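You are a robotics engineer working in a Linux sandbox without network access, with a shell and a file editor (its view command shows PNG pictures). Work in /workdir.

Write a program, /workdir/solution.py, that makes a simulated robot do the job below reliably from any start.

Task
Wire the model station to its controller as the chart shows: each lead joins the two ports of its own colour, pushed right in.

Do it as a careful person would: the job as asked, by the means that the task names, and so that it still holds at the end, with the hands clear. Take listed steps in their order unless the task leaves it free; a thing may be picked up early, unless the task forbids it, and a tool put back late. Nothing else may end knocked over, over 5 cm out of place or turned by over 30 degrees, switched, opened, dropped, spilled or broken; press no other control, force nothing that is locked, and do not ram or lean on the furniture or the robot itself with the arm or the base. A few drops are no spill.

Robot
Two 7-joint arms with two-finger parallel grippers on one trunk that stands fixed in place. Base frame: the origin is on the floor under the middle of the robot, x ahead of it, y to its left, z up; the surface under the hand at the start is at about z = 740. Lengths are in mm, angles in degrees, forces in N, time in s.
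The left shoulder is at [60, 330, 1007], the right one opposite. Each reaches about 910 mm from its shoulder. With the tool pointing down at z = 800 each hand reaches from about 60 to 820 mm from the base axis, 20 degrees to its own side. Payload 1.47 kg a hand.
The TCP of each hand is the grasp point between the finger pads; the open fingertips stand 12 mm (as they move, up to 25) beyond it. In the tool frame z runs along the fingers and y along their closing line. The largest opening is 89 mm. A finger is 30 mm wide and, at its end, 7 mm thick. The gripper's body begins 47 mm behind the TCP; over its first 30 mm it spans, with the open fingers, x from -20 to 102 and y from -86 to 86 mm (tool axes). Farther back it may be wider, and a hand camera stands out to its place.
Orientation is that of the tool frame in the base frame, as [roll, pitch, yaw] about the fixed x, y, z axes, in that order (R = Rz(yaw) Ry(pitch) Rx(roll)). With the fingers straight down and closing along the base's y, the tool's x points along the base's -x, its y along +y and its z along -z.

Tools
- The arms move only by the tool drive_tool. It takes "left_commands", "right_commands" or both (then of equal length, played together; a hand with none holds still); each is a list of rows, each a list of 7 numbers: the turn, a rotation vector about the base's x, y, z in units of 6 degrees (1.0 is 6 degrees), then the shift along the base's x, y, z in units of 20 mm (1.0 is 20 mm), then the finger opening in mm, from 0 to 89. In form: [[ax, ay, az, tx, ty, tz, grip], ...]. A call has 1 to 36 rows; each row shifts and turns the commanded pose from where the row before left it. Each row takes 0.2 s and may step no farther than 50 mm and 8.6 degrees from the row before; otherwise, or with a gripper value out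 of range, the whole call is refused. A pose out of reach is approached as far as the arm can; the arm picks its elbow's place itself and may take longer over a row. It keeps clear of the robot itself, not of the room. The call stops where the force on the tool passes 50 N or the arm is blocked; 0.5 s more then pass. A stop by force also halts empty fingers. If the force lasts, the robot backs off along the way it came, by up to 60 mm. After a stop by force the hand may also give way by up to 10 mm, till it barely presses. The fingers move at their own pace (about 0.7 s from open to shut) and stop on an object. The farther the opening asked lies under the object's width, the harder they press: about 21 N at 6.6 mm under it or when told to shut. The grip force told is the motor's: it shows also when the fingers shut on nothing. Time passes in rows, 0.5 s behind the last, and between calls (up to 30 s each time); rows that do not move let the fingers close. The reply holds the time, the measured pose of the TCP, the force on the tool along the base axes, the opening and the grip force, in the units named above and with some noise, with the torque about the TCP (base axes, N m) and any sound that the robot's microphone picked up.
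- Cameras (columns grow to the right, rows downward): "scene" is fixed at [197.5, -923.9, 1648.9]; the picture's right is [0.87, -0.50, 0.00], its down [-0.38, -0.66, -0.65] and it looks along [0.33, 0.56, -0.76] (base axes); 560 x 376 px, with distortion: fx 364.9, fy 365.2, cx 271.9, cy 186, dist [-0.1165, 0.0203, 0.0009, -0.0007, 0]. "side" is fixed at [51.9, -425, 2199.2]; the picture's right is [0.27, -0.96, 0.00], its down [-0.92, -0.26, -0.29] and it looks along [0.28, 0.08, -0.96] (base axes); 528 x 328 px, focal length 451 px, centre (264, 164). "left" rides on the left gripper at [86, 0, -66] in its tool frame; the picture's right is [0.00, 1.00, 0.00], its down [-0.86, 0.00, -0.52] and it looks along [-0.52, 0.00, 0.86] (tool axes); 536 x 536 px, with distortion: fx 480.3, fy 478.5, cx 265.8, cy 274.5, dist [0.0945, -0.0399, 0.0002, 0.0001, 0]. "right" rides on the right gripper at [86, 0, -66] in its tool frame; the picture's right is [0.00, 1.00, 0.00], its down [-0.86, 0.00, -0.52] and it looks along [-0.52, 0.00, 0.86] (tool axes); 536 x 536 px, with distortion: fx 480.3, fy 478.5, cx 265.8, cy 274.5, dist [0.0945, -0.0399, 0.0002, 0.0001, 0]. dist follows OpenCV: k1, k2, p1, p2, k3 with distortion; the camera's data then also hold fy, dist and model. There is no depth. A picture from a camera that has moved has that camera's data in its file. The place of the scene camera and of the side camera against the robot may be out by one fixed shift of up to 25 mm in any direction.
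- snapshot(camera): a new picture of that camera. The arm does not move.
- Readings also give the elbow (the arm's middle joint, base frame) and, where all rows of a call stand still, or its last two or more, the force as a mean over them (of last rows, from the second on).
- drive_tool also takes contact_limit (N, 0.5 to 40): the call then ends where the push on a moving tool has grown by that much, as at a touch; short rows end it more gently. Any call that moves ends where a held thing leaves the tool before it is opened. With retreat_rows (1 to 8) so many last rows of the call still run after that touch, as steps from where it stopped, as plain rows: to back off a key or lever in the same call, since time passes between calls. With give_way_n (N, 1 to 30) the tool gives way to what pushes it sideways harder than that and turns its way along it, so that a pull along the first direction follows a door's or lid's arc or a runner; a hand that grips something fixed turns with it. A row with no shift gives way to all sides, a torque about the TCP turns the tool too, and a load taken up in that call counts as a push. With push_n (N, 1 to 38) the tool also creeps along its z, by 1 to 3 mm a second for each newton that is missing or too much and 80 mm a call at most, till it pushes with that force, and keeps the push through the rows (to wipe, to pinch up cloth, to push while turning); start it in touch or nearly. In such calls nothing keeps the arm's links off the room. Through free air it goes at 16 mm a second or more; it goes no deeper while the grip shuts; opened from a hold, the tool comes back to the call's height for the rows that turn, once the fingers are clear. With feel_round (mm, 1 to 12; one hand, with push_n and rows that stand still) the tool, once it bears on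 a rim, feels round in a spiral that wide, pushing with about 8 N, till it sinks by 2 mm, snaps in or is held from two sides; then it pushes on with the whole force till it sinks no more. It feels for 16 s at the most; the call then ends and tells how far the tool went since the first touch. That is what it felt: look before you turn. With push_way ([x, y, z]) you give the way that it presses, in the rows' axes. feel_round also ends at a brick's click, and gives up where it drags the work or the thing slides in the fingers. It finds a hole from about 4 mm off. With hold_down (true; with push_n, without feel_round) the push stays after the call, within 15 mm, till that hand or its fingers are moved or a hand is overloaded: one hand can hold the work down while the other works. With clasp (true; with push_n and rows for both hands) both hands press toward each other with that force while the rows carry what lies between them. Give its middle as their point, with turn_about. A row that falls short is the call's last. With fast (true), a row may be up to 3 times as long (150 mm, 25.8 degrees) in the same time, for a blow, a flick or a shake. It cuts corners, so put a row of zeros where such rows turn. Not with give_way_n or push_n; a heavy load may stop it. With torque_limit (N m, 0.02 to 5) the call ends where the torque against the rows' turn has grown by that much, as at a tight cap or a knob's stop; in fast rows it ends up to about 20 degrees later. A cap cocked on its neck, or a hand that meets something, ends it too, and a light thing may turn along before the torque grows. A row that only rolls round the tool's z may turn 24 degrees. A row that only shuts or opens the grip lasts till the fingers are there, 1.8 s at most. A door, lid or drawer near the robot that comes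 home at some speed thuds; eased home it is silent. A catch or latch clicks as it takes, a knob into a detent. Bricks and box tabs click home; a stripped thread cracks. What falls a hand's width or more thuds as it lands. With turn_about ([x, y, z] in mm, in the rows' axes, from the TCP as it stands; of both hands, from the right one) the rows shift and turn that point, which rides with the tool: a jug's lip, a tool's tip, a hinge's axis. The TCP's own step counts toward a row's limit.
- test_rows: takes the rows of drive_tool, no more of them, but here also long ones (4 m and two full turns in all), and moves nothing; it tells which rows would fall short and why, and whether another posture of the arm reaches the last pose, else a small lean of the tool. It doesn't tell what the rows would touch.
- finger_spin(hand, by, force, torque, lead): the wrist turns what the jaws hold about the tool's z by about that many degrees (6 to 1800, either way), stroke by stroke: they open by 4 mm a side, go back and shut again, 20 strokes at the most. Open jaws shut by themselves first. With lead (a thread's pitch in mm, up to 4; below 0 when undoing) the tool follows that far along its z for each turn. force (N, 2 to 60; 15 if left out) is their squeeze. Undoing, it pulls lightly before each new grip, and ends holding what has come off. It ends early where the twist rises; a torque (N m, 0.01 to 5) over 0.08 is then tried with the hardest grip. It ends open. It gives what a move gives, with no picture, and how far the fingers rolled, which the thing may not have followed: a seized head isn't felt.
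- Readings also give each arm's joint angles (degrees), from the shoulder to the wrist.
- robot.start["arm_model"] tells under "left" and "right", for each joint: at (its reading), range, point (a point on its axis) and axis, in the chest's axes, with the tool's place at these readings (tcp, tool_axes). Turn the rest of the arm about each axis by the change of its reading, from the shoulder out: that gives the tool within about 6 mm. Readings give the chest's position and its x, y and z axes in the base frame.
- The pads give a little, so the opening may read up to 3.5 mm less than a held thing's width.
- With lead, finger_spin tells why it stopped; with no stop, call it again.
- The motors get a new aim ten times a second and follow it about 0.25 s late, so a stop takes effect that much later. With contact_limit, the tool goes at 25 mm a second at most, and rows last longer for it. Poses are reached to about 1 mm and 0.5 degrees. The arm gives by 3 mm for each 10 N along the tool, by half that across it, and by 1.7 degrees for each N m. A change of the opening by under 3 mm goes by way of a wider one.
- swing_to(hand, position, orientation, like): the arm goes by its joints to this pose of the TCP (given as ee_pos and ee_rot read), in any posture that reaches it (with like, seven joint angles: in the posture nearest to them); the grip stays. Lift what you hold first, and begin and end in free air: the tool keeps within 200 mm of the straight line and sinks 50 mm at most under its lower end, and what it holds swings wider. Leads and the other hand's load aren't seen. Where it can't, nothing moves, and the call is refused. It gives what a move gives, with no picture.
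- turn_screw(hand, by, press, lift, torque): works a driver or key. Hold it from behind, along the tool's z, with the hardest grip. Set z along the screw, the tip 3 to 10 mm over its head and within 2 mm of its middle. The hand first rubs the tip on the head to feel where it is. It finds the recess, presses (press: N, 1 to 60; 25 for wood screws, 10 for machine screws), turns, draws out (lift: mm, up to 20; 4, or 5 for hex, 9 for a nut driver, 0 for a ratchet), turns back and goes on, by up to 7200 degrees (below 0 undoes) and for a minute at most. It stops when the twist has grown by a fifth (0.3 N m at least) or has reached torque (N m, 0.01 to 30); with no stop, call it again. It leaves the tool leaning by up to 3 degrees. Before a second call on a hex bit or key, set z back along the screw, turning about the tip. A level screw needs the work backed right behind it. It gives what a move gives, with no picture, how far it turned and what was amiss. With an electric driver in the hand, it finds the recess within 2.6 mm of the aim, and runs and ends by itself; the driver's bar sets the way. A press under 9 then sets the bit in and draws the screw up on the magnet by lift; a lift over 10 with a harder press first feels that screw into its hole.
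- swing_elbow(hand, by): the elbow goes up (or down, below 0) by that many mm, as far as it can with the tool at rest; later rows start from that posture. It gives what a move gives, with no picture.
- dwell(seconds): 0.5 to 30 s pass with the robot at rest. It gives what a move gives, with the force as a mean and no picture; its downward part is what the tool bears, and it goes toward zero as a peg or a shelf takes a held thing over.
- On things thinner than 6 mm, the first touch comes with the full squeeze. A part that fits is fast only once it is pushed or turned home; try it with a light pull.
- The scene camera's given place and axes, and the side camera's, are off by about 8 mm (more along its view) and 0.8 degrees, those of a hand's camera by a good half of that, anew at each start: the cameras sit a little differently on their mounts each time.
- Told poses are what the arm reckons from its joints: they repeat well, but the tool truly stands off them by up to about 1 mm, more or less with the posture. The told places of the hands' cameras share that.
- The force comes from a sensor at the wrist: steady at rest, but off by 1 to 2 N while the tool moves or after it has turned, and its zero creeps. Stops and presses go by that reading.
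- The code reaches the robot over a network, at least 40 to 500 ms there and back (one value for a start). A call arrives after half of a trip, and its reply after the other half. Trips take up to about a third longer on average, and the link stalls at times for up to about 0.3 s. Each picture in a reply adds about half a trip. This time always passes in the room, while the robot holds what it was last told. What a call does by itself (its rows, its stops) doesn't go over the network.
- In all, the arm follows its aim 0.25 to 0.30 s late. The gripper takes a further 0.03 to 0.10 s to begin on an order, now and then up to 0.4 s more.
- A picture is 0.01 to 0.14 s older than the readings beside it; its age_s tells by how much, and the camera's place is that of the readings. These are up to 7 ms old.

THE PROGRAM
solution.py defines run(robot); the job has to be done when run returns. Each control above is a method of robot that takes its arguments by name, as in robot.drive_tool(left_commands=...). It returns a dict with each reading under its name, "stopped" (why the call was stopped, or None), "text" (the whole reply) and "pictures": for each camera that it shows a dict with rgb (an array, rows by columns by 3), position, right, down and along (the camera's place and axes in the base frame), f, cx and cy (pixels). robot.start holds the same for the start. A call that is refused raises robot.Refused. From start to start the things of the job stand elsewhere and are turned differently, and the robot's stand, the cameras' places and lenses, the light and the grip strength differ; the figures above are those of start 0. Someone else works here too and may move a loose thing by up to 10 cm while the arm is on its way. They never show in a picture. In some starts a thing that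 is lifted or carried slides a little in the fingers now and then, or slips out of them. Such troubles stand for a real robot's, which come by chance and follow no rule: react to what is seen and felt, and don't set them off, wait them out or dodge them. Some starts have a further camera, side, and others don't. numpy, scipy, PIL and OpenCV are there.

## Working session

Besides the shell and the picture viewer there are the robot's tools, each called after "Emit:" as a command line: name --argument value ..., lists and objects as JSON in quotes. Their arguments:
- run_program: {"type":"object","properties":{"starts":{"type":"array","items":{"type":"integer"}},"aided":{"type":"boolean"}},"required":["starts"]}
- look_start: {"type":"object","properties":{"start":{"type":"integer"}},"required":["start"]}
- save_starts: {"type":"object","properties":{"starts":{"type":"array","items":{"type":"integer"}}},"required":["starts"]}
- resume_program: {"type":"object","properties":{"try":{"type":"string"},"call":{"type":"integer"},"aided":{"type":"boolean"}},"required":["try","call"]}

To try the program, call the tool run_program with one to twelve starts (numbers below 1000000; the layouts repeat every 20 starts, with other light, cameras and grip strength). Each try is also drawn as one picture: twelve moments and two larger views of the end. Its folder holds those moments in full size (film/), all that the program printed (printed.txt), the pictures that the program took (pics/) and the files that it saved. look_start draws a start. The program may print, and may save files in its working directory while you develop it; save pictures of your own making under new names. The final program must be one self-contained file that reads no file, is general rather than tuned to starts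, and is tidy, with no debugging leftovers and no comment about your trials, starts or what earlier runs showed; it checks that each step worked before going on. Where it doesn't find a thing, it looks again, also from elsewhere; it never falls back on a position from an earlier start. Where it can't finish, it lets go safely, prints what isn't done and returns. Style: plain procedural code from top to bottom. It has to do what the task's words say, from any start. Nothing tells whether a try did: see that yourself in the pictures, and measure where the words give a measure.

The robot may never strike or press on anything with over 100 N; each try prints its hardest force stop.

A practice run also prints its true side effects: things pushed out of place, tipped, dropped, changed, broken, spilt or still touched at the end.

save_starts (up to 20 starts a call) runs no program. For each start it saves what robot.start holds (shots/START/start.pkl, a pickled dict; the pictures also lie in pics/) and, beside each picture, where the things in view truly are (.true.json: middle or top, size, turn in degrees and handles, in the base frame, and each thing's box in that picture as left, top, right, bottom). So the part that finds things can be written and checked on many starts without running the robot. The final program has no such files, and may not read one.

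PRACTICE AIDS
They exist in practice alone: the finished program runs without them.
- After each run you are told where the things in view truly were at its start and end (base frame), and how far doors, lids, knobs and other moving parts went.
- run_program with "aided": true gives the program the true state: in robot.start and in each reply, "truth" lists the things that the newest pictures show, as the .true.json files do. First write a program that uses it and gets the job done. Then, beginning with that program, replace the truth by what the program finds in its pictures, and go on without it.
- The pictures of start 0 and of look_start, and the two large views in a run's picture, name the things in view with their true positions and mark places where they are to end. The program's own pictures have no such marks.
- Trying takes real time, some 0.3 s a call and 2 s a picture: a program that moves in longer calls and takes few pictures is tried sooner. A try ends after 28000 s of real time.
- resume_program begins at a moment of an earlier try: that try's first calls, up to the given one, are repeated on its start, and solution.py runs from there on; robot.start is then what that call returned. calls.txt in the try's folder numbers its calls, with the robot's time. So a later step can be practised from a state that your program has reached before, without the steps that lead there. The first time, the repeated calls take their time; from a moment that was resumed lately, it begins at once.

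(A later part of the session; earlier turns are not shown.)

View /workdir/v/m_right.png

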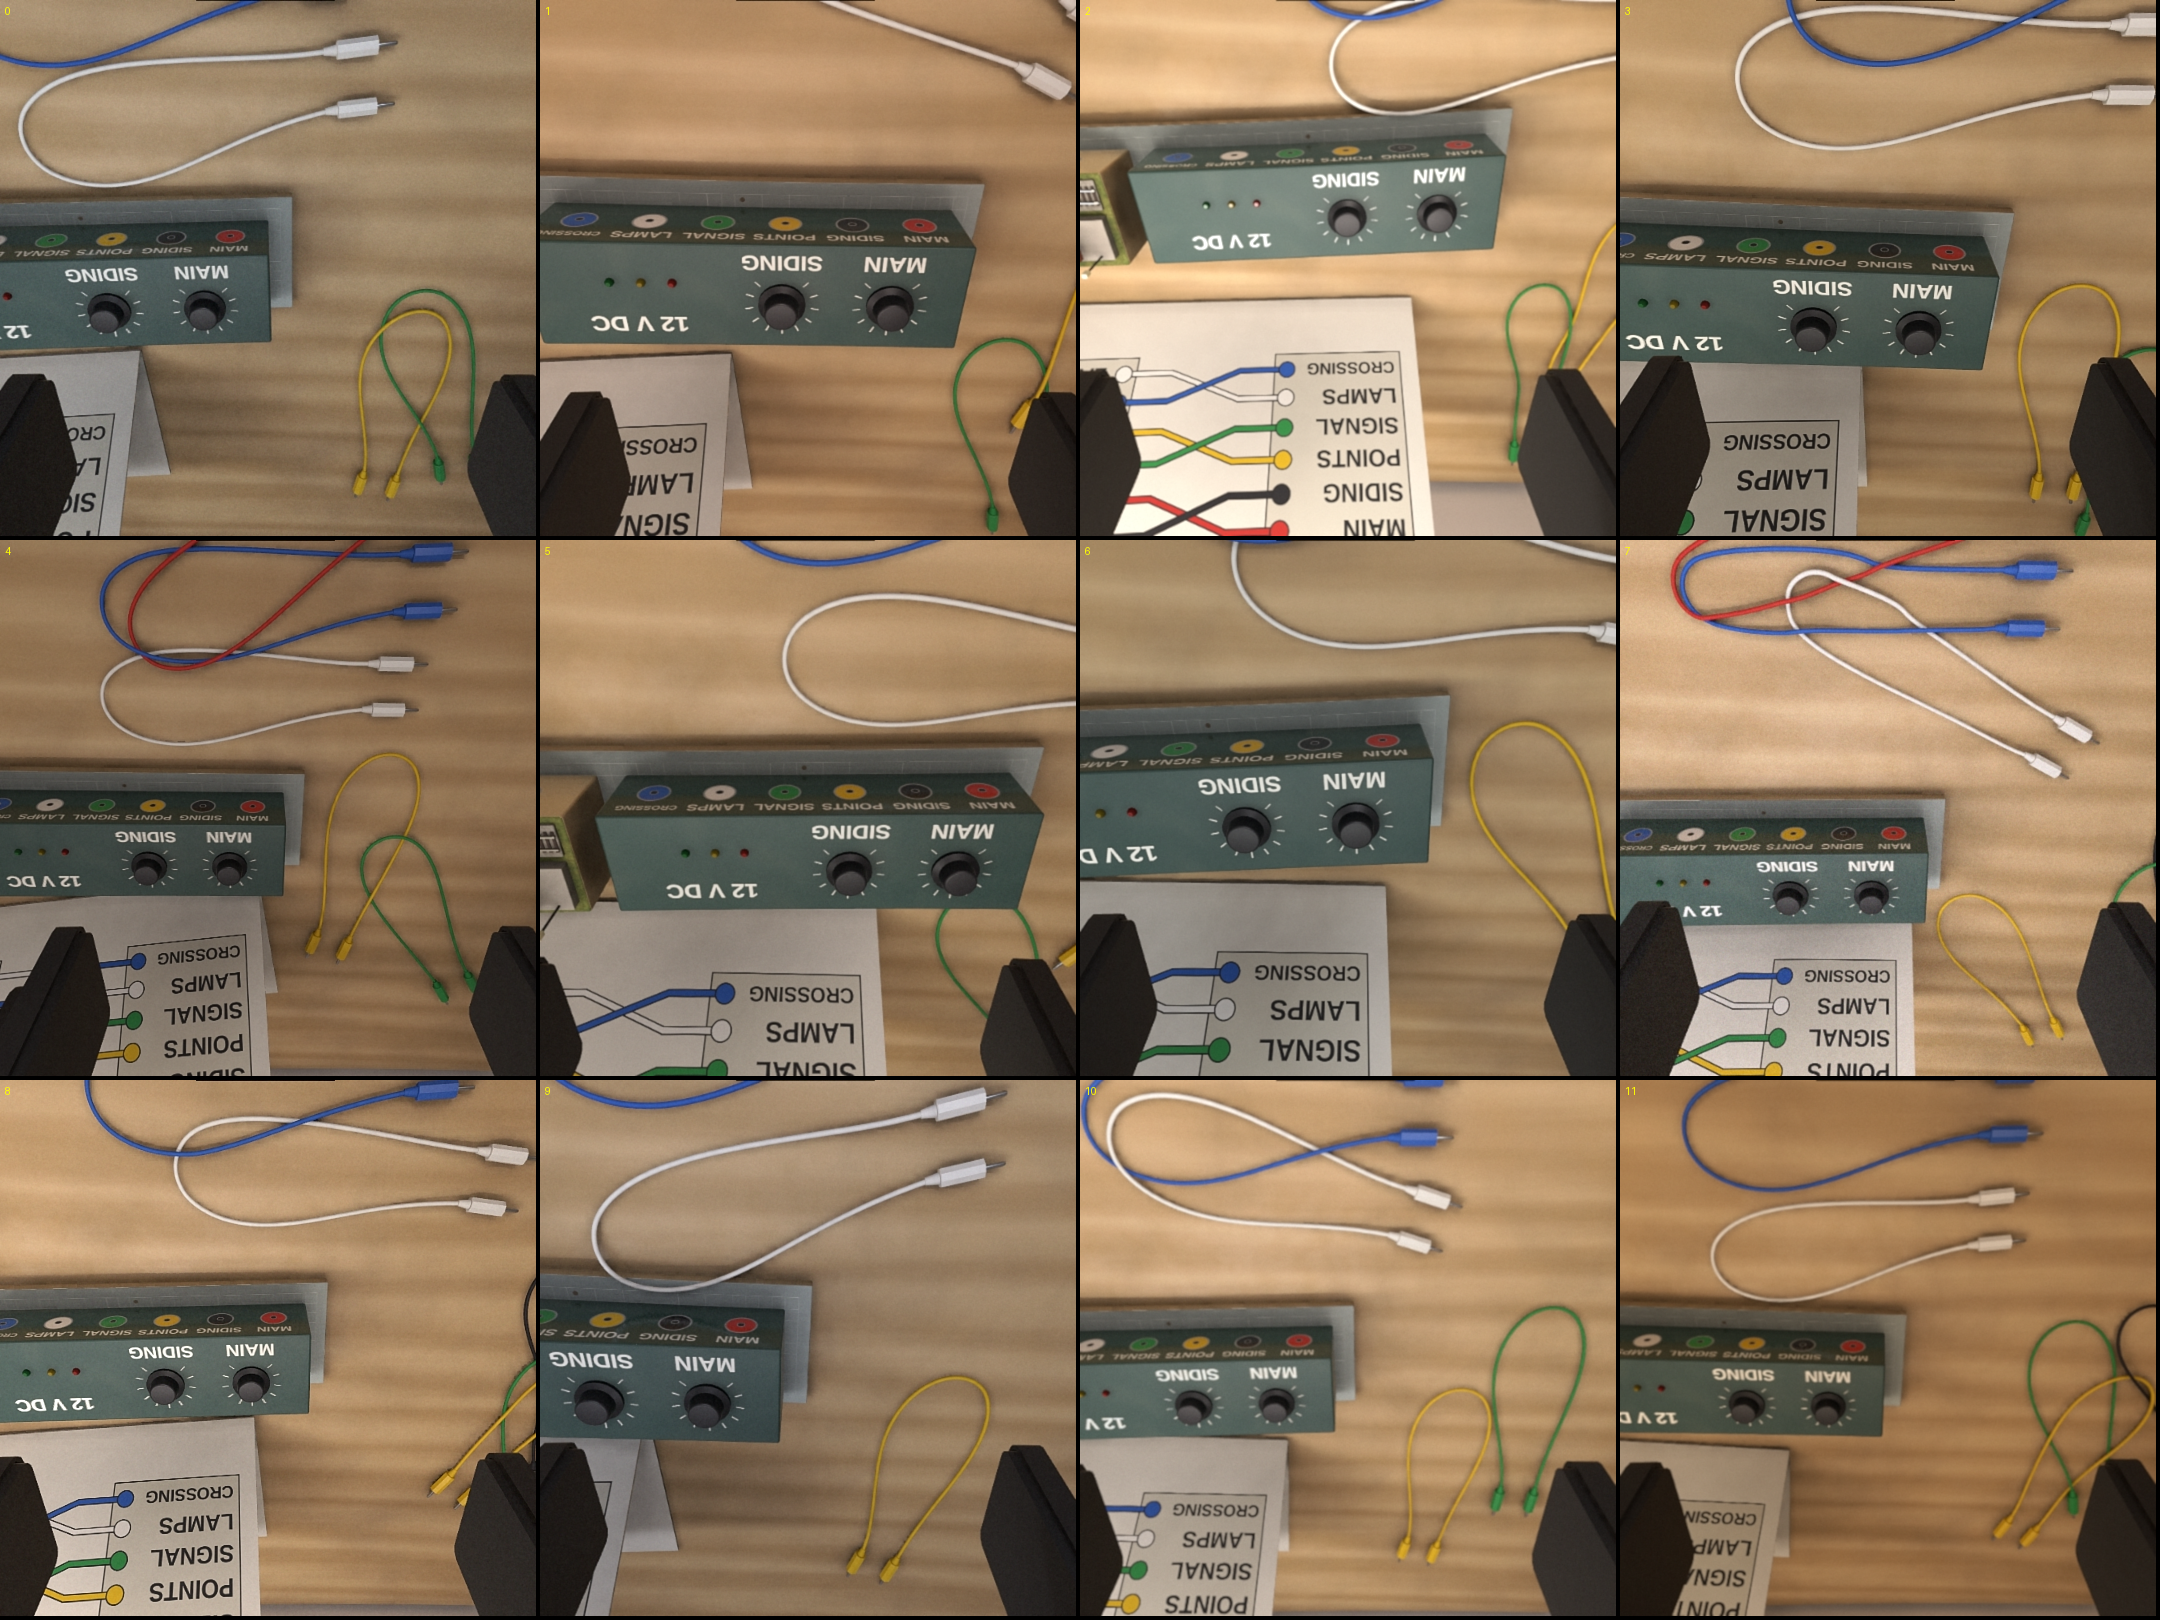

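```bash
cd /workdir; cat > lib0.py <<'E'
import numpy as np, time, pickle, os
from scipy.spatial.transform import Rotation as Rot
class S: pass
def Rz(a): return Rot.from_euler('z',a,degrees=True).as_matrix()
def Ry(a): return Rot.from_euler('y',a,degrees=True).as_matrix()
def Rx(a): return Rot.from_euler('x',a,degrees=True).as_matrix()
DOWN=np.diag([-1.,1,-1])
def tool(head=0,tilt=0,lean=0):
    return Rz(head)@Rx(lean)@Ry(-tilt)@DOWN
def init(robot):
    S.robot=robot; S.last=dict(robot.start); S.grip={h:robot.start[h+'_width'] for h in('left','right')}; S.n=0
def pose(h):
    return np.array(S.last[h+'_ee_pos'],float), Rot.from_euler('xyz',S.last[h+'_ee_rot'],degrees=True).as_matrix()
def call(name,**kw):
    t=time.time()
    r=getattr(S.robot,name)(**kw)
    S.last.update({k:v for k,v in r.items()})
    return r
def show(h,tag=''):
    L=S.last
    print(tag,'t',L['clock'],L[h+'_ee_pos'],L[h+'_ee_rot'],'F',L[h+'_ft_force'],'w',L[h+'_width'],L[h+'_gripper_force'],'q',L[h+'_joint angles'],L['stopped'])
def move(h,p=None,R=None,grip=None,step=30,rstep=7,**kw):
    p0,R0=pose(h)
    p=p0 if p is None else np.array(p,float); R=R0 if R is None else R
    if grip is not None: S.grip[h]=grip
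    rv=np.degrees(Rot.from_matrix(R@R0.T).as_rotvec()); d=p-p0
    n=max(1,int(np.ceil(max(np.linalg.norm(d)/step,np.linalg.norm(rv)/rstep))))
    row=[float(v) for v in (*(rv/n/6),*(d/n/20),min(S.grip[h],89))]
    while n>0:
        r=call('drive_tool',**{h+'_commands':[row]*min(n,36)},**kw); n-=36
        if r['stopped']: break
    return r
def snap(c,name=None):
    r=call('snapshot',camera=c); pic=r['pictures'][c]
    if name:
        pic=dict(pic)
        if c in('left','right'): pic['pose']=pose(c)
        pickle.dump(pic,open(name+'.pkl','wb'))
    return pic
E
cat > solution.py <<'E'
import sys,os,time
sys.path.insert(0,'/workdir')
from lib0 import *
def run(robot):
    print(os.getcwd(), [m for m in dir(robot) if not m.startswith('_')])
    init(robot)
    h='right'
    t=time.time()
    r=move(h,[420,-280,900],tool(0,10)); print(r['text'], r['pictures'].keys(), time.time()-t)
    r=call('snapshot',camera='right'); print(r['text'], r.keys(), time.time()-t)
    snap(h,'a1')
    for i,(p,R) in enumerate([([450,-280,830],tool(0,20)),([450,-400,830],tool(0,20)),([450,-540,830],tool(0,20)),([450,-680,830],tool(0,20)),([400,-150,900],tool(0,0)),([430,-127,800],tool(0,0))]):
        r=move(h,p,R); show(h,i); snap(h,f'b{i}')
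        if i==3: print(r['text'])
    move(h,[430,-127,900],grip=0); snap(h,'c0');show(h)
    move(h,grip=12); snap(h,'c1');show(h)
    print(time.time()-t)
E
```

```text
(no output)
```

Emit:
run_program --starts '[0]'

```text
start 0: the program ran to its end; ended at 24 s after 19 calls; force stops 0; side effects: none; picture: runs/002_start0/film.png
truly, at the start (base frame, mm): yellow lead middle [714.0, -52.0, 743.0]; yellow plug middle [864.0, -40.0, 746.0], turned 82.0 degrees; yellow plug middle [859.0, -79.0, 746.0], turned 82.0 degrees; red lead middle [252.0, -243.0, 742.0]; red plug middle [231.0, -94.0, 746.0], turned 175.0 degrees; red plug middle [271.0, -97.0, 746.0], turned 175.0 degrees; blue lead middle [343.0, -299.0, 742.0]; blue plug middle [305.0, -153.0, 746.0], turned -179.0 degrees; blue plug middle [345.0, -152.0, 746.0], turned -179.0 degrees; white lead middle [427.0, -272.0, 742.0]; white plug middle [378.0, -129.0, 746.0], turned -174.0 degrees; white plug middle [418.0, -125.0, 746.0], turned -174.0 degrees; black lead middle [590.0, 138.0, 742.0]; black plug middle [741.0, 124.0, 746.0], turned 72.0 degrees; black plug middle [729.0, 86.0, 746.0], turned 72.0 degrees; green lead middle [688.0, -19.0, 743.0]
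truly, at the end (base frame, mm): yellow lead middle [714.0, -52.0, 743.0]; yellow plug middle [864.0, -40.0, 746.0], turned 82.0 degrees; yellow plug middle [859.0, -79.0, 746.0], turned 82.0 degrees; red lead middle [252.0, -243.0, 742.0]; red plug middle [231.0, -94.0, 746.0], turned 175.0 degrees; red plug middle [271.0, -97.0, 746.0], turned 175.0 degrees; blue lead middle [343.0, -299.0, 742.0]; blue plug middle [305.0, -153.0, 746.0], turned -179.0 degrees; blue plug middle [345.0, -152.0, 746.0], turned -179.0 degrees; white lead middle [427.0, -272.0, 742.0]; white plug middle [378.0, -129.0, 746.0], turned -174.0 degrees; white plug middle [418.0, -125.0, 746.0], turned -174.0 degrees; black lead middle [590.0, 138.0, 742.0]; black plug middle [741.0, 124.0, 746.0], turned 72.0 degrees; black plug middle [729.0, 86.0, 746.0], turned 72.0 degrees; green lead middle [688.0, -19.0, 743.0]
t_ft_torque: [-0.07, -0.04, -0.02]
right_width: 88.8
right_gripper_force: 0.0
right_joint angles: [66.8, -39.3, -56.8, 150.2, -45.2, 52.5, -137.7]
right_elbow: [36.1, -497.8, 1252.0]
right joints allow a turn about the tool's z of: [360.0, -50.0]
chest position: [-0.2, -0.0, 1006.8]
chest axes: [[1.0, 0.0, 0.0], [0.0, 1.0, 0.0001], [0.0, -0.0001, 1.0]] dict_keys([]) 1.6277077198028564
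taken dict_keys(['stopped', 'text', 'taken', 'pictures']) 3.119661808013916
0 t 4.6 [450.1, -280.3, 830.4] [180.0, 20.2, 179.8] F [0.3, 0.2, -1.1] w 88.8 0.0 q [72.0, -19.2, -72.6, 155.2, -62.1, 19.8, -125.3] None
1 t 6.9 [449.9, -399.4, 829.1] [179.9, 20.2, 179.9] F [0.2, 0.7, -0.8] w 88.8 0.0 q [61.2, -28.7, -83.0, 154.2, -65.3, 21.9, -145.6] None
2 t 9.3 [450.2, -539.4, 830.4] [-179.9, 19.6, -179.9] F [-0.1, -0.2, -0.7] w 88.8 0.0 q [58.4, -40.1, -95.4, 143.1, -62.1, 30.2, -169.7] None
3 t 11.9 [448.8, -654.7, 829.8] [-179.8, 20.1, 179.7] F [-0.4, -0.2, -1.1] w 88.8 0.1 q [58.0, -95.2, -83.5, 126.4, -92.1, 78.4, -175.5] None
clock: 11.9
left_ee_pos: [383.9, 75.0, 1059.3]
left_ee_rot: [180.0, 0.0, 180.0]
left_ft_force: [-0.1, 0.0, 0.1]
left_ft_torque: [0.0, -0.01, 0.0]
left_width: 88.8
left_gripper_force: 0.1
left_joint angles: [39.8, -13.0, -1.5, 115.5, -0.3, 77.5, -141.5]
left_elbow: [49.0, 341.0, 1303.9]
right_ee_pos: [448.8, -654.7, 829.8]
right_ee_rot: [-179.8, 20.1, 179.7]
right_ft_force: [-0.4, -0.2, -1.1]
right_ft_torque: [0.01, -0.09, 0.0]
right_width: 88.8
right_gripper_force: 0.1
right_joint angles: [58.0, -95.2, -83.5, 126.4, -92.1, 78.4, -175.5]
right_elbow: [-50.1, -605.8, 986.0]
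right hand out of reach, approached as far as the arm can: row 5 (row 5: joint 7 at its end (1 is at the shoulder); short by 26.0 mm and 1.0 degrees)
right joints allow a turn about the tool's z of: [350.0, 0.0]
chest position: [-0.1, 0.1, 1006.8]
chest axes: [[1.0, -0.0001, 0.0], [0.0001, 1.0, 0.0], [0.0, 0.0, 1.0]]
4 t 17.0 [400.5, -149.2, 899.6] [-179.8, -0.2, 179.9] F [0.6, -0.4, 0.2] w 88.8 0.2 q [118.6, -67.5, -72.3, 134.4, -61.8, 86.4, -104.3] None
5 t 19.2 [429.8, -127.8, 800.1] [-179.9, 0.1, -180.0] F [-0.4, 0.5, 0.2] w 88.8 0.0 q [127.6, -70.0, -90.2, 132.1, -75.1, 76.6, -102.1] None
 t 21.4 [429.6, -127.7, 900.7] [179.7, 0.3, -180.0] F [0.1, 0.5, -0.2] w 0.0 11.9 q [124.8, -66.0, -76.0, 128.1, -63.0, 85.2, -105.2] None
 t 23.3 [429.5, -127.4, 900.4] [179.8, 0.3, -180.0] F [0.3, 0.2, 0.4] w 12.0 0.1 q [124.9, -65.9, -76.1, 128.0, -62.9, 85.2, -105.2] None
27.798526525497437
```

```bash
cd /workdir; ls -R runs/002_start0 | head -60; head -30 runs/002_start0/printed.txt; cat runs/002_start0/calls.txt | cut -c1-200 | head; cat > mont.py <<'E'
import sys,pickle,numpy as np
from PIL import Image, ImageDraw
def load(f):
    if f.endswith('.pkl'): return Image.fromarray(pickle.load(open(f,'rb'))['rgb'])
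    return Image.open(f).convert('RGB')
def mont(out,files,cols=3,scale=1.0,crop=None):
    ims=[]
    for f in files:
        im=load(f) if isinstance(f,str) else Image.fromarray(f)
        if crop: im=im.crop(crop)
        im=im.resize((int(im.width*scale),int(im.height*scale)),Image.LANCZOS)
        if isinstance(f,str): ImageDraw.Draw(im).text((3,3),f.split('/')[-1],fill=(0,255,255))
        ims.append(im)
    W=max(i.width for i in ims);H=max(i.height for i in ims)
    cols=min(cols,len(ims))
    M=Image.new('RGB',(W*cols,H*((len(ims)+cols-1)//cols)))
    for k,im in enumerate(ims): M.paste(im,((k%cols)*W,(k//cols)*H))
    M.save(out)
if __name__=='__main__':
    mont('/workdir/v/m.png',sys.argv[3:],int(sys.argv[1]),float(sys.argv[2]))
E
python3 mont.py 3 1 $(find runs/002_start0 -name '*.pkl' | sort)
```

```text
runs/002_start0:
a1.pkl
b0.pkl
b1.pkl
b2.pkl
b3.pkl
b4.pkl
b5.pkl
c0.pkl
c1.pkl
calls.txt
film
film.png
pics
printed.txt
solution.py

runs/002_start0/film:
00_0s.png
01_0s.png
02_7s.png
03_7s.png
04_12s.png
05_12s.png
06_17s.png
07_17s.png
08_23s.png
09_23s.png
10_24s.png
11_24s.png

runs/002_start0/pics:
000_left.json
000_left.png
000_right.json
000_right.png
000_scene.json
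000_scene.png
000_side.json
000_side.png
002_right.json
002_right.png
003_right.json
003_right.png
005_right.json
005_right.png
008_right.json
008_right.png
010_right.json
010_right.png
013_right.json
013_right.png
016_right.json
016_right.png
018_right.json
018_right.png
020_right.json
020_right.png
023_right.json
023_right.png
/workdir/runs/002_start0 ['Refused', 'start']
clock: 2.0
left_ee_pos: [383.9, 75.2, 1059.3]
left_ee_rot: [180.0, 0.0, 180.0]
left_ft_force: [0.1, 0.3, 0.2]
left_ft_torque: [-0.06, 0.01, 0.0]
left_width: 88.8
left_gripper_force: 0.1
left_joint angles: [39.8, -13.0, -1.5, 115.5, -0.3, 77.5, -141.5]
left_elbow: [49.0, 341.0, 1303.9]
right_ee_pos: [419.9, -280.8, 900.3]
right_ee_rot: [179.8, 9.7, -180.0]
right_ft_force: [-0.2, 0.3, -0.6]
right_ft_torque: [-0.07, -0.04, -0.02]
right_width: 88.8
right_gripper_force: 0.0
right_joint angles: [66.8, -39.3, -56.8, 150.2, -45.2, 52.5, -137.7]
right_elbow: [36.1, -497.8, 1252.0]
right joints allow a turn about the tool's z of: [360.0, -50.0]
chest position: [-0.2, -0.0, 1006.8]
chest axes: [[1.0, 0.0, 0.0], [0.0, 1.0, 0.0001], [0.0, -0.0001, 1.0]] dict_keys([]) 1.6277077198028564
taken dict_keys(['stopped', 'text', 'taken', 'pictures']) 3.119661808013916
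0 t 4.6 [450.1, -280.3, 830.4] [180.0, 20.2, 179.8] F [0.3, 0.2, -1.1] w 88.8 0.0 q [72.0, -19.2, -72.6, 155.2, -62.1, 19.8, -125.3] None
1 t 6.9 [449.9, -399.4, 829.1] [179.9, 20.2, 179.9] F [0.2, 0.7, -0.8] w 88.8 0.0 q [61.2, -28.7, -83.0, 154.2, -65.3, 21.9, -145.6] None
2 t 9.3 [450.2, -539.4, 830.4] [-179.9, 19.6, -179.9] F [-0.1, -0.2, -0.7] w 88.8 0.0 q [58.4, -40.1, -95.4, 143.1, -62.1, 30.2, -169.7] None
3 t 11.9 [448.8, -654.7, 829.8] [-179.8, 20.1, 179.7] F [-0.4, -0.2, -1.1] w 88.8 0.1 q [58.0, -95.2, -83.5, 126.4, -92.1, 78.4, -175.5] None
clock: 11.9
left_ee_pos: [383.9, 75.0, 1059.3]
left_ee_rot: [180.0, 0.0, 180.0]
left_ft_force: [-0.1, 0.0, 0.1]
1 2.0 s drive_tool
2 2.3 s snapshot
3 2.9 s snapshot
4 4.6 s drive_tool
5 5.0 s snapshot
6 6.9 s drive_tool
7 7.2 s snapshot
8 9.3 s drive_tool
9 9.7 s snapshot
10 11.9 s drive_tool
```

View /workdir/v/m.png

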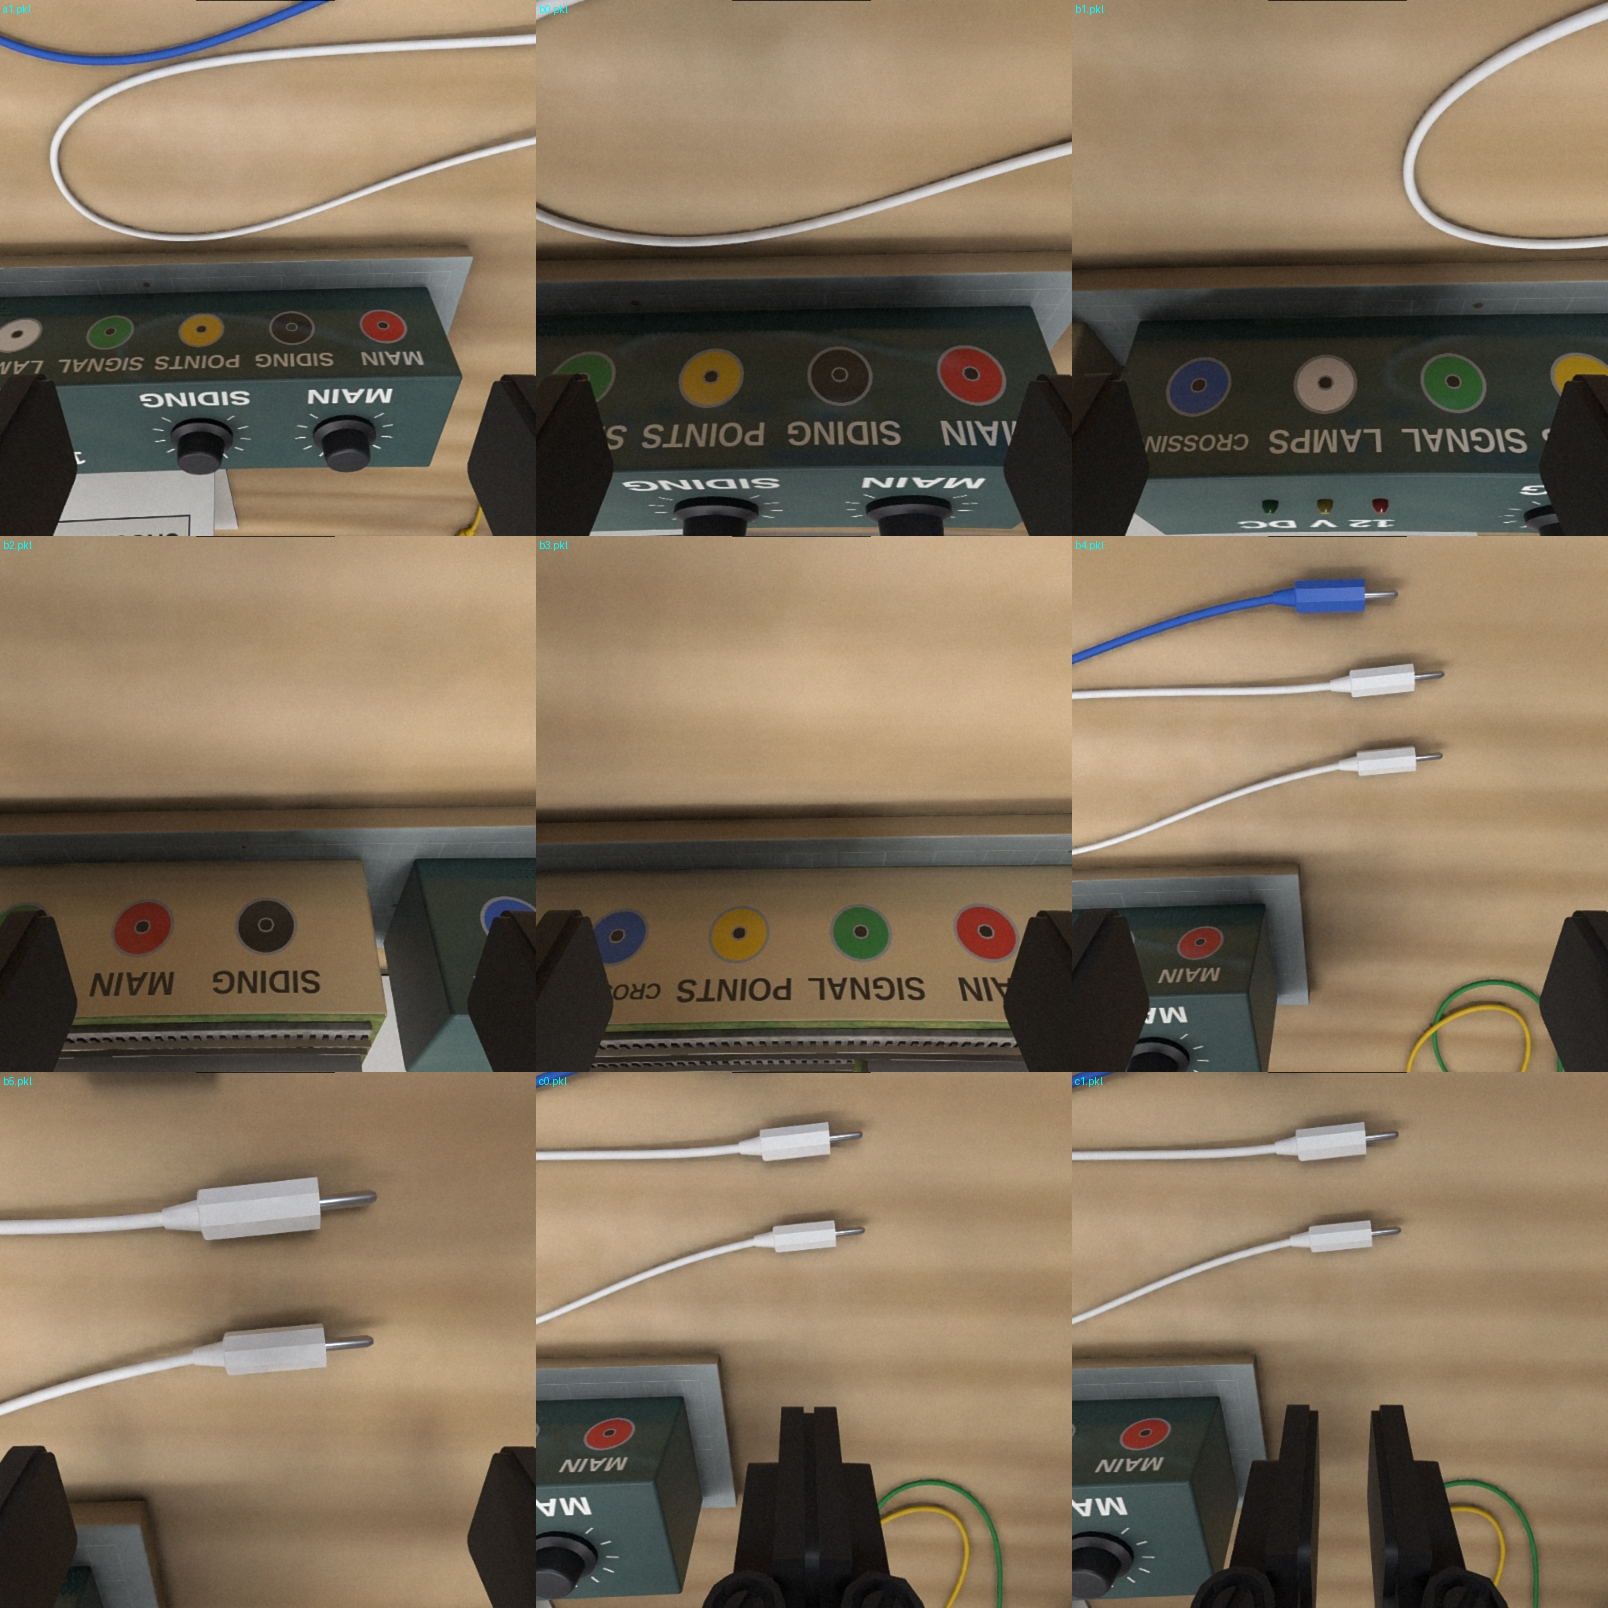

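```bash
cd /workdir; cat > cam.py <<'E'
import numpy as np, cv2, pickle
def K(p): return np.array([[p['f'],0,p['cx']],[0,p.get('fy',p['f']),p['cy']],[0,0,1.]])
def Rc(p): return np.array([p['right'],p['down'],p['along']],float).T
def ray(p,uv):
    n=cv2.undistortPoints(np.array(uv,float).reshape(-1,1,2),K(p),np.array(p.get('dist',np.zeros(5)),float)).reshape(-1,2)
    return np.c_[n,np.ones(len(n))]@Rc(p).T
def onz(p,uv,z):
    d=ray(p,uv); return p['position']+d*((z-p['position'][2])/d[:,2:3])
def proj(p,X):
    Xc=(np.array(X,float).reshape(-1,3)-p['position'])@Rc(p)
    return cv2.projectPoints(Xc,np.zeros(3),np.zeros(3),K(p),np.array(p.get('dist',np.zeros(5)),float))[0].reshape(-1,2)
def tri(obs):
    A=np.zeros((3,3));b=np.zeros(3)
    for p,uv in obs:
        d=ray(p,uv)[0];d/=np.linalg.norm(d);M=np.eye(3)-np.outer(d,d);A+=M;b+=M@p['position']
    return np.linalg.solve(A,b)
def L(f): return pickle.load(open(f,'rb'))
E
python3 -c "
from cam import *
np.set_printoptions(precision=1,suppress=True)
D='runs/002_start0/'
a1,b0,b1,b2,b3,b4,b5,c0,c1=[L(D+n+'.pkl') for n in 'a1 b0 b1 b2 b3 b4 b5 c0 c1'.split()]
print('red',tri([(a1,(383,325)),(b0,(971-536,373)),(b4,(1200-1072,942-536)),(c0,(609-536,1432-1072))]))
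print('blk',tri([(a1,(291,327)),(b0,(839-536,374))]))
print('yel',tri([(a1,(201,329)),(b0,(711-536,376))]))
print('grn',tri([(a1,(110,331)),(b1,(1453-1072,381))]))
print('wht',tri([(a1,(17,334)),(b1,(1325-1072,382))]))
print('st red',tri([(b2,(143,927-536)),(b3,(986-536,931-536))]))
print('top corner',tri([(a1,(462,377)),(b4,(1277-1072,992-536)),(c0,(702-536,1482-1072))]))
print('bot corner',tri([(a1,(428,287)),(b0,(1031-536,306)),(b4,(1266-1072,904-536))]))
print('board corner',tri([(a1,(473,257)),(b4,(1298-1072,874-536)),(c0,(720-536,1364-1072))]))
for uv in [(376,1196),(320,1202),(200,1214),(163,1218),(373,1341),(325,1346),(225,1353),(195,1357)]:
    print(onz(b5,(uv[0],uv[1]-1072),746))
p,R=c0['pose']
print('cam in tool',R.T@(c0['position']-p), R.T@Rc(c0))
for nm,pic,uv in [('closed',c0,(273,335)),('12',c1,(225,333)),('12',c1,(320,333)),('open',b5,(30,375))]:
    p,R=pic['pose']; o=R.T@(pic['position']-p); d=R.T@ray(pic,uv)[0]
    for x in (15,12,10): print(nm,o+d*(x-o[0])/d[0])
"; python3 -c "
from mont import *
mont('v/m.png',['runs/002_start0/film/07_17s.png','runs/002_start0/film/11_24s.png'],2,1)
print(Image.open('runs/002_start0/film.png').size, Image.open('runs/002_start0/film/11_24s.png').size)"
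```

```text
red [ 502.3 -221.1  784. ]
blk [ 507.2 -266.6  780.5]
yel [ 509.1 -313.6  780.2]
grn [ 505.7 -358.8  783.5]
wht [ 507.4 -404.8  783.3]
st red [ 515.5 -586.7  782.8]
top corner [ 527.8 -179.5  795.5]
bot corner [ 503.7 -190.8  753.8]
board corner [ 484.5 -171.5  751.8]
[[ 373.  -101.1  746. ]]
[[ 374.3 -114.6  746. ]]
[[ 377.2 -144.3  746. ]]
[[ 378.3 -153.6  746. ]]
[[414.2 -96.9 746. ]]
[[ 415.9 -110.7  746. ]]
[[ 418.2 -140.1  746. ]]
[[ 419.6 -149.   746. ]]
cam in tool [ 87.   -0.1 -66.2] [[-0.  -0.9 -0.5]
 [ 1.   0.  -0. ]
 [ 0.  -0.5  0.9]]
closed [15.   1.6 24.8]
closed [12.   1.6 28.6]
closed [10.   1.7 31.2]
12 [ 15.  -10.2  25.3]
12 [ 12.  -10.6  29.1]
12 [ 10.  -10.9  31.7]
12 [15.  12.6 25.3]
12 [12.  13.2 29.1]
12 [10.  13.5 31.7]
open [ 15.  -50.   11.4]
open [ 12.  -52.1  14.7]
open [ 10.  -53.4  16.9]
(1280, 1000) (640, 400)
```

View /workdir/runs/002_start0/film.png

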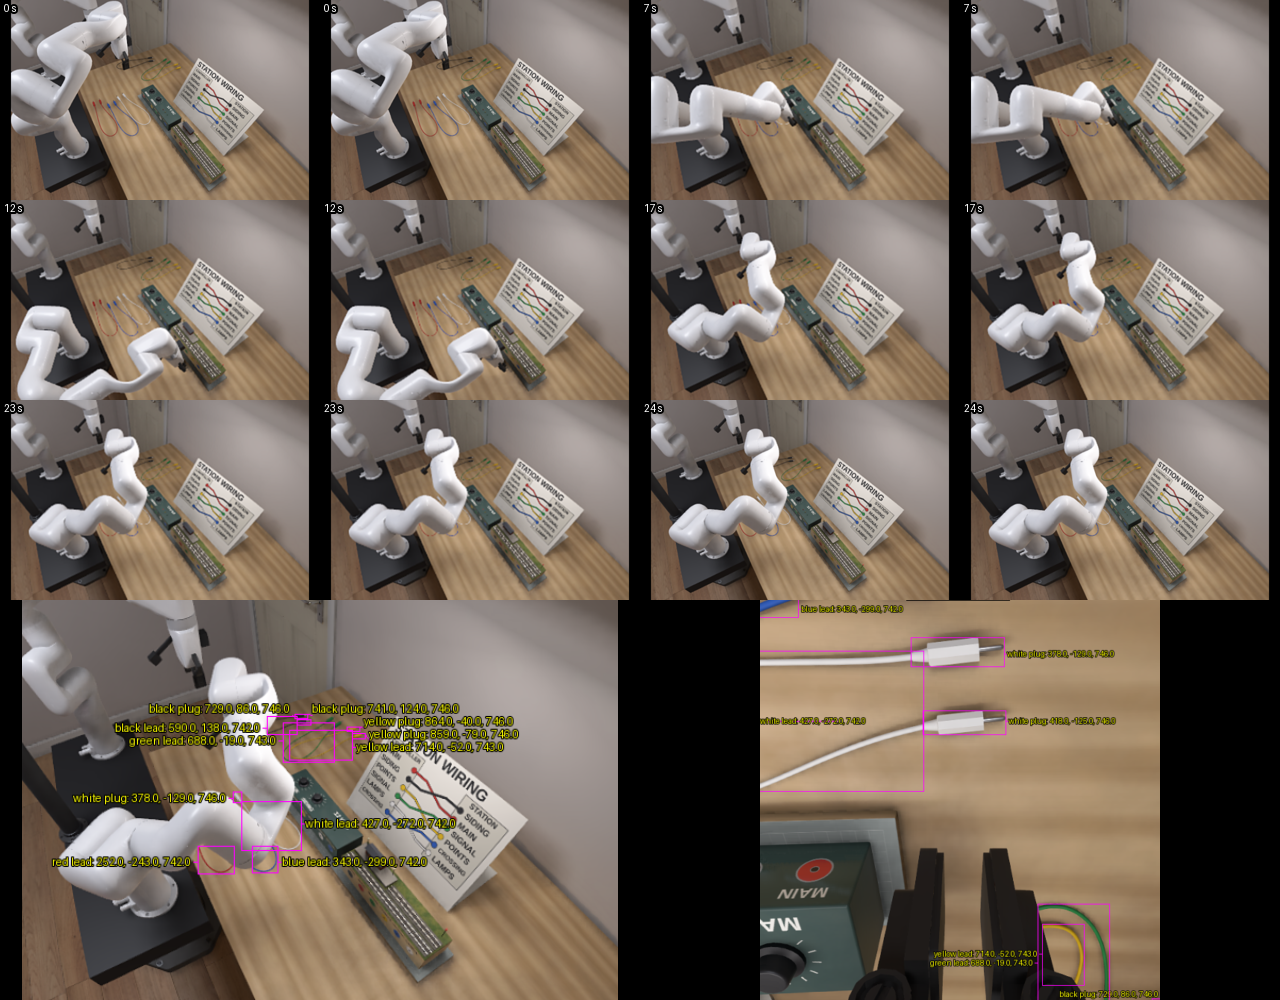

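```bash
cd /workdir; cat >> lib0.py <<'E'

def fk(h,q):
    m=S.robot.start['arm_model'][h] if not hasattr(S,'model') else S.model[h]
    R=np.eye(3); t=np.array([0,0,1007.]); ax=[];pt=[]
    for a,p,at,qi in zip(m['axis'],m['point'],m['at'],q):
        a=np.array(a)/np.linalg.norm(a);p=np.array(p)
        ax.append(R@a);pt.append(R@p+t)
        Ri=Rot.from_rotvec(a*np.radians(qi-at)).as_matrix()
        t=t+R@(p-Ri@p);R=R@Ri
    p=R@m['tcp']+t
    ax=np.array(ax);pt=np.array(pt)
    J=np.r_[np.cross(ax,p-pt).T,200*ax.T]*np.pi/180
    return p,R@np.array(m['tool_axes']).T,J,pt
def ik(h,p,R,q0):
    q=np.array(q0,float)
    lo=np.array([-175,-116,-175,-3,-175,-95,-175.]);hi=np.array([175,118,175,181,175,178,175.])
    for it in range(80):
        pp,RR,J,_=fk(h,q)
        e=np.r_[p-pp,200*Rot.from_matrix(R@RR.T).as_rotvec()]
        Ji=J.T@np.linalg.inv(J@J.T+0.02*np.eye(6))
        g=-0.03*q*np.array([0,0,1,0,1,0,0])+0.4*(np.maximum(lo+22-q,0)-np.maximum(q-hi+22,0))
        d=Ji@e+(np.eye(7)-Ji@J)@g*(it<65)
        q=q+d*min(1,15/max(np.abs(d).max(),1e-9))
    return q,np.linalg.norm(e),min((q-lo).min(),(hi-q).min())
def seed(h,p,R,turn=0):
    s=1 if h=='right' else -1
    d=np.degrees(np.arctan2(p[1]+330*s,p[0]-60)); yaw=np.degrees(np.arctan2(R[1,0],R[0,0]))
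    j7=(s*(d-yaw)+180)%360-180+turn
    return [s*d,0,0,110,0,60,j7]
def swing(h,p,R,turn=0):
    p=np.array(p,float)
    q,e,m=ik(h,p,R,seed(h,p,R,turn)); print('ik',q.round(),round(e,1),round(m))
    r=call('swing_to',hand=h,position=[float(v) for v in p],orientation=[float(v) for v in Rot.from_matrix(R).as_euler('xyz',degrees=True)],like=[float(v) for v in q])
    show(h,'swing'); return r
def hold(h,n=3,grip=None,**kw):
    if grip is not None: S.grip[h]=grip
    return call('drive_tool',**{h+'_commands':[[0,0,0,0,0,0,float(min(S.grip[h],89))]]*n},**kw)
def extra(r):
    print('   >>',[l for l in r['text'].split('\n') if not l.startswith(('left_','right_','chest','clock'))])
E
cat > solution.py <<'E'
import sys,os,time
sys.path.insert(0,'/workdir')
from lib0 import *
def run(robot):
    init(robot); t=time.time()
    h='right'
    a=96; u=np.array([np.cos(np.radians(a)),np.sin(np.radians(a)),0])
    c=np.array([378,-129,746.])-7*u
    R=tool(a)
    swing(h,[c[0],c[1],900],R)
    move(h,[c[0],c[1],790],R,grip=30); snap(h,'a0'); show(h)
    r=move(h,[c[0],c[1],755],R,step=2,contact_limit=4); show(h,'touch'); extra(r)
    r=hold(h,3); show(h,'rest')
    p,_=pose(h)
    move(h,[c[0],c[1],767],R); show(h); snap(h,'a1')
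    r=hold(h,1,grip=0); show(h,'shut'); extra(r); snap(h,'a2')
    move(h,[c[0],c[1],860],R,step=15); show(h,'lift'); snap(h,'a3'); snap('scene','a4')
    r=move(h,[440,-405,860],tool(30),step=15,rstep=5); show(h,'carry'); extra(r)
    swing(h,[450,-405,830],tool(0),360*(seed(h,[450,-405,830],tool(0))[6]<0))
    move(h,[460,-405,803],tool(0)); show(h); snap(h,'a5')
    r=move(h,[482,-405,803],tool(0),step=2,contact_limit=3); show(h,'touch'); extra(r); snap(h,'a6')
    r=hold(h,3,push_n=15,push_way=[1,0,0],feel_round=5); show(h,'feel'); extra(r); snap(h,'a7')
    r=hold(h,3); show(h,'rest')
    r=hold(h,6,push_n=25,push_way=[1,0,0]); show(h,'push'); extra(r)
    p,R=pose(h)
    for k in range(3):
        r=move(h,pose(h)[0]-[1.5,0,0],step=1); show(h,'pull'); extra(r)
    r=hold(h,6,push_n=20,push_way=[1,0,0]); show(h,'push'); extra(r)
    hold(h,2,grip=28); show(h,'open')
    move(h,pose(h)[0]+[0,0,60],step=15); snap(h,'a8')
    move(h,[400,-300,1000],step=15); snap('scene','a9')
    print(time.time()-t)
E
```

```text
(no output)
```

Emit:
run_program --starts '[0]'

```text
start 0: the program ran to its end; ended at 56 s after 31 calls; force stops 0; side effects: none; picture: runs/003_start0/film.png
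truly, at the start (base frame, mm): yellow lead middle [714.0, -52.0, 743.0]; yellow plug middle [864.0, -40.0, 746.0], turned 82.0 degrees; yellow plug middle [859.0, -79.0, 746.0], turned 82.0 degrees; red lead middle [252.0, -243.0, 742.0]; red plug middle [231.0, -94.0, 746.0], turned 175.0 degrees; red plug middle [271.0, -97.0, 746.0], turned 175.0 degrees; blue lead middle [343.0, -299.0, 742.0]; blue plug middle [305.0, -153.0, 746.0], turned -179.0 degrees; blue plug middle [345.0, -152.0, 746.0], turned -179.0 degrees; white lead middle [427.0, -272.0, 742.0]; white plug middle [378.0, -129.0, 746.0], turned -174.0 degrees; white plug middle [418.0, -125.0, 746.0], turned -174.0 degrees; black lead middle [590.0, 138.0, 742.0]; black plug middle [741.0, 124.0, 746.0], turned 72.0 degrees; black plug middle [729.0, 86.0, 746.0], turned 72.0 degrees; green lead middle [688.0, -19.0, 743.0]
truly, at the end (base frame, mm): yellow lead middle [714.0, -52.0, 743.0]; yellow plug middle [864.0, -40.0, 746.0], turned 82.0 degrees; yellow plug middle [859.0, -79.0, 746.0], turned 82.0 degrees; red lead middle [252.0, -243.0, 742.0]; red plug middle [231.0, -94.0, 746.0], turned 175.0 degrees; red plug middle [271.0, -97.0, 746.0], turned 175.0 degrees; blue lead middle [343.0, -299.0, 742.0]; blue plug middle [305.0, -153.0, 746.0], turned -179.0 degrees; blue plug middle [345.0, -152.0, 746.0], turned -179.0 degrees; white lead middle [434.0, -341.0, 750.0]; white plug middle [507.0, -404.0, 781.0], turned 87.0 degrees; white plug middle [419.0, -127.0, 746.0], turned -178.0 degrees; black lead middle [590.0, 138.0, 742.0]; black plug middle [741.0, 124.0, 746.0], turned 72.0 degrees; black plug middle [729.0, 86.0, 746.0], turned 72.0 degrees; green lead middle [688.0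, -19.0, 743.0]
s allow a turn about the tool's z of: [30.0, -320.0]"]
ik [-12.  -0.   1. 143.   0.  38. 169.] 0.0 6
swing t 26.8 [449.8, -405.4, 830.0] [180.0, 0.1, -179.8] F [-0.2, 0.0, 1.5] w 12.0 21.7 q [4.6, -0.5, -15.6, 142.8, -0.2, 37.6, 169.0] None
 t 27.9 [460.3, -404.8, 803.0] [180.0, 0.0, 179.6] F [0.1, 0.6, 0.9] w 12.0 21.3 q [4.7, 5.4, -15.1, 141.6, 2.6, 33.2, 167.9] None
touch t 31.5 [481.1, -404.3, 802.2] [-180.0, -0.2, -179.9] F [-1.7, -0.2, -1.6] w 12.0 21.3 q [4.8, 8.9, -14.6, 137.2, 3.9, 34.5, 167.0] None
   >> ["right joints allow a turn about the tool's z of: [10.0, -350.0]"]
feel t 36.8 [494.9, -405.5, 801.8] [179.9, -1.3, -179.6] F [-2.1, -0.1, -1.6] w 12.0 20.8 q [4.7, 11.6, -14.4, 133.2, 4.5, 36.9, 166.6] stopped in row 3 (right hand): it sank and bears again, or is held from two sides; the commanded pose is now the measured one
   >> ["right joints allow a turn about the tool's z of: [10.0, -350.0]", 'the right tool went since the first touch: [6.5, -0.2, 0.3]', 'heard: snap', 'stopped in row 3 (right hand): it sank and bears again, or is held from two sides; the commanded pose is now the measured one']
rest t 38.8 [494.8, -405.6, 801.8] [179.9, -1.3, -179.6] F [-1.0, -0.2, -0.5] w 12.0 20.9 q [4.7, 11.6, -14.4, 133.2, 4.5, 36.9, 166.5] None
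push t 40.9 [500.3, -404.9, 800.2] [179.7, -2.4, -179.5] F [-23.1, 1.5, 10.2] w 12.0 20.8 q [4.6, 13.4, -14.2, 130.9, 5.0, 38.6, 166.2] None
   >> ["right joints allow a turn about the tool's z of: [10.0, -360.0]"]
pull t 42.2 [500.3, -404.9, 800.1] [179.7, -2.3, -179.7] F [-18.2, 0.9, 7.7] w 12.0 21.3 q [4.7, 13.3, -14.3, 131.0, 5.2, 38.5, 166.3] None
   >> ["right joints allow a turn about the tool's z of: [10.0, -360.0]"]
pull t 43.4 [500.3, -404.9, 800.1] [179.7, -2.2, -179.7] F [-16.3, 0.0, 6.0] w 12.0 21.1 q [4.7, 13.3, -14.3, 131.0, 5.2, 38.5, 166.3] None
   >> ["right joints allow a turn about the tool's z of: [10.0, -360.0]"]
pull t 44.7 [500.4, -404.9, 800.1] [179.7, -2.2, -179.7] F [-13.1, 0.4, 5.2] w 12.0 21.3 q [4.7, 13.3, -14.3, 131.1, 5.1, 38.4, 166.3] None
   >> ["right joints allow a turn about the tool's z of: [10.0, -360.0]"]
push t 46.8 [500.4, -404.9, 800.1] [179.7, -2.2, -179.7] F [-17.0, 1.0, 5.3] w 12.0 21.1 q [4.7, 13.3, -14.3, 131.0, 5.2, 38.5, 166.2] None
   >> ["right joints allow a turn about the tool's z of: [10.0, -360.0]"]
open t 49.1 [500.4, -404.9, 800.3] [179.7, -2.2, -179.6] F [-0.6, -0.4, 0.2] w 28.1 0.1 q [4.7, 13.2, -14.3, 131.1, 5.1, 38.5, 166.2] None
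84.67493987083435
```

```bash
cd /workdir; head -18 runs/003_start0/printed.txt; python3 mont.py 4 0.8 runs/003_start0/a?.pkl
```

```text
ik [ 31. -13.   0. 143.   0.  51. 115.] 0.0 38
swing t 6.0 [378.9, -135.8, 899.8] [179.8, 0.2, -83.8] F [0.2, 0.4, -0.9] w 88.8 0.0 q [34.4, -13.3, -3.1, 142.7, -0.6, 50.7, 115.6] None
 t 7.6 [378.9, -135.8, 790.1] [-179.8, -0.3, -84.1] F [0.1, -0.1, -0.6] w 29.5 0.1 q [33.6, 2.0, -2.1, 148.8, -0.5, 29.2, 115.9] None
touch t 12.1 [379.2, -136.2, 764.9] [-179.8, -0.2, -84.0] F [0.1, -0.1, 0.4] w 29.5 0.1 q [33.4, 6.6, -2.0, 149.2, -0.1, 24.1, 115.6] stopped in row 15 (right hand): the force on the tool changed by as much as was asked; the commanded pose now lies on the row's line, as far along as the tool got
   >> ["right joints allow a turn about the tool's z of: [60.0, -300.0]", "stopped in row 15 (right hand): the force on the tool changed by as much as was asked; the commanded pose now lies on the row's line, as far along as the tool got"]
rest t 13.6 [379.2, -136.2, 764.9] [-179.7, -0.2, -84.0] F [0.1, 0.0, 0.1] w 29.5 0.1 q [33.4, 6.6, -2.0, 149.2, -0.2, 24.0, 115.7] None
 t 14.6 [378.7, -136.0, 766.9] [179.9, 0.1, -84.0] F [0.5, 0.0, 0.3] w 29.5 0.1 q [33.2, 6.2, -1.8, 149.1, 0.8, 24.7, 114.7] None
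shut t 16.5 [378.6, -136.0, 766.7] [179.9, 0.1, -84.0] F [0.4, -0.1, 0.1] w 12.0 20.5 q [33.2, 6.2, -1.8, 149.1, 0.8, 24.7, 114.7] None
   >> ["right joints allow a turn about the tool's z of: [60.0, -330.0]"]
lift t 19.3 [377.9, -136.0, 859.9] [179.9, 0.0, -84.1] F [0.2, 0.0, -0.2] w 12.0 21.2 q [32.7, -8.9, -1.3, 145.9, -0.2, 43.1, 115.5] None
carry t 25.1 [440.8, -406.1, 859.8] [-179.8, 0.3, -150.1] F [0.1, -0.1, 0.4] w 12.0 20.9 q [5.9, -6.5, -17.2, 143.2, -2.7, 42.7, 140.9] None
   >> ["right joints allow a turn about the tool's z of: [30.0, -320.0]"]
ik [-12.  -0.   1. 143.   0.  38. 169.] 0.0 6
swing t 26.8 [449.8, -405.4, 830.0] [180.0, 0.1, -179.8] F [-0.2, 0.0, 1.5] w 12.0 21.7 q [4.6, -0.5, -15.6, 142.8, -0.2, 37.6, 169.0] None
 t 27.9 [460.3, -404.8, 803.0] [180.0, 0.0, 179.6] F [0.1, 0.6, 0.9] w 12.0 21.3 q [4.7, 5.4, -15.1, 141.6, 2.6, 33.2, 167.9] None
touch t 31.5 [481.1, -404.3, 802.2] [-180.0, -0.2, -179.9] F [-1.7, -0.2, -1.6] w 12.0 21.3 q [4.8, 8.9, -14.6, 137.2, 3.9, 34.5, 167.0] None
   >> ["right joints allow a turn about the tool's z of: [10.0, -350.0]"]
feel t 36.8 [494.9, -405.5, 801.8] [179.9, -1.3, -179.6] F [-2.1, -0.1, -1.6] w 12.0 20.8 q [4.7, 11.6, -14.4, 133.2, 4.5, 36.9, 166.6] stopped in row 3 (right hand): it sank and bears again, or is held from two sides; the commanded pose is now the measured one
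```

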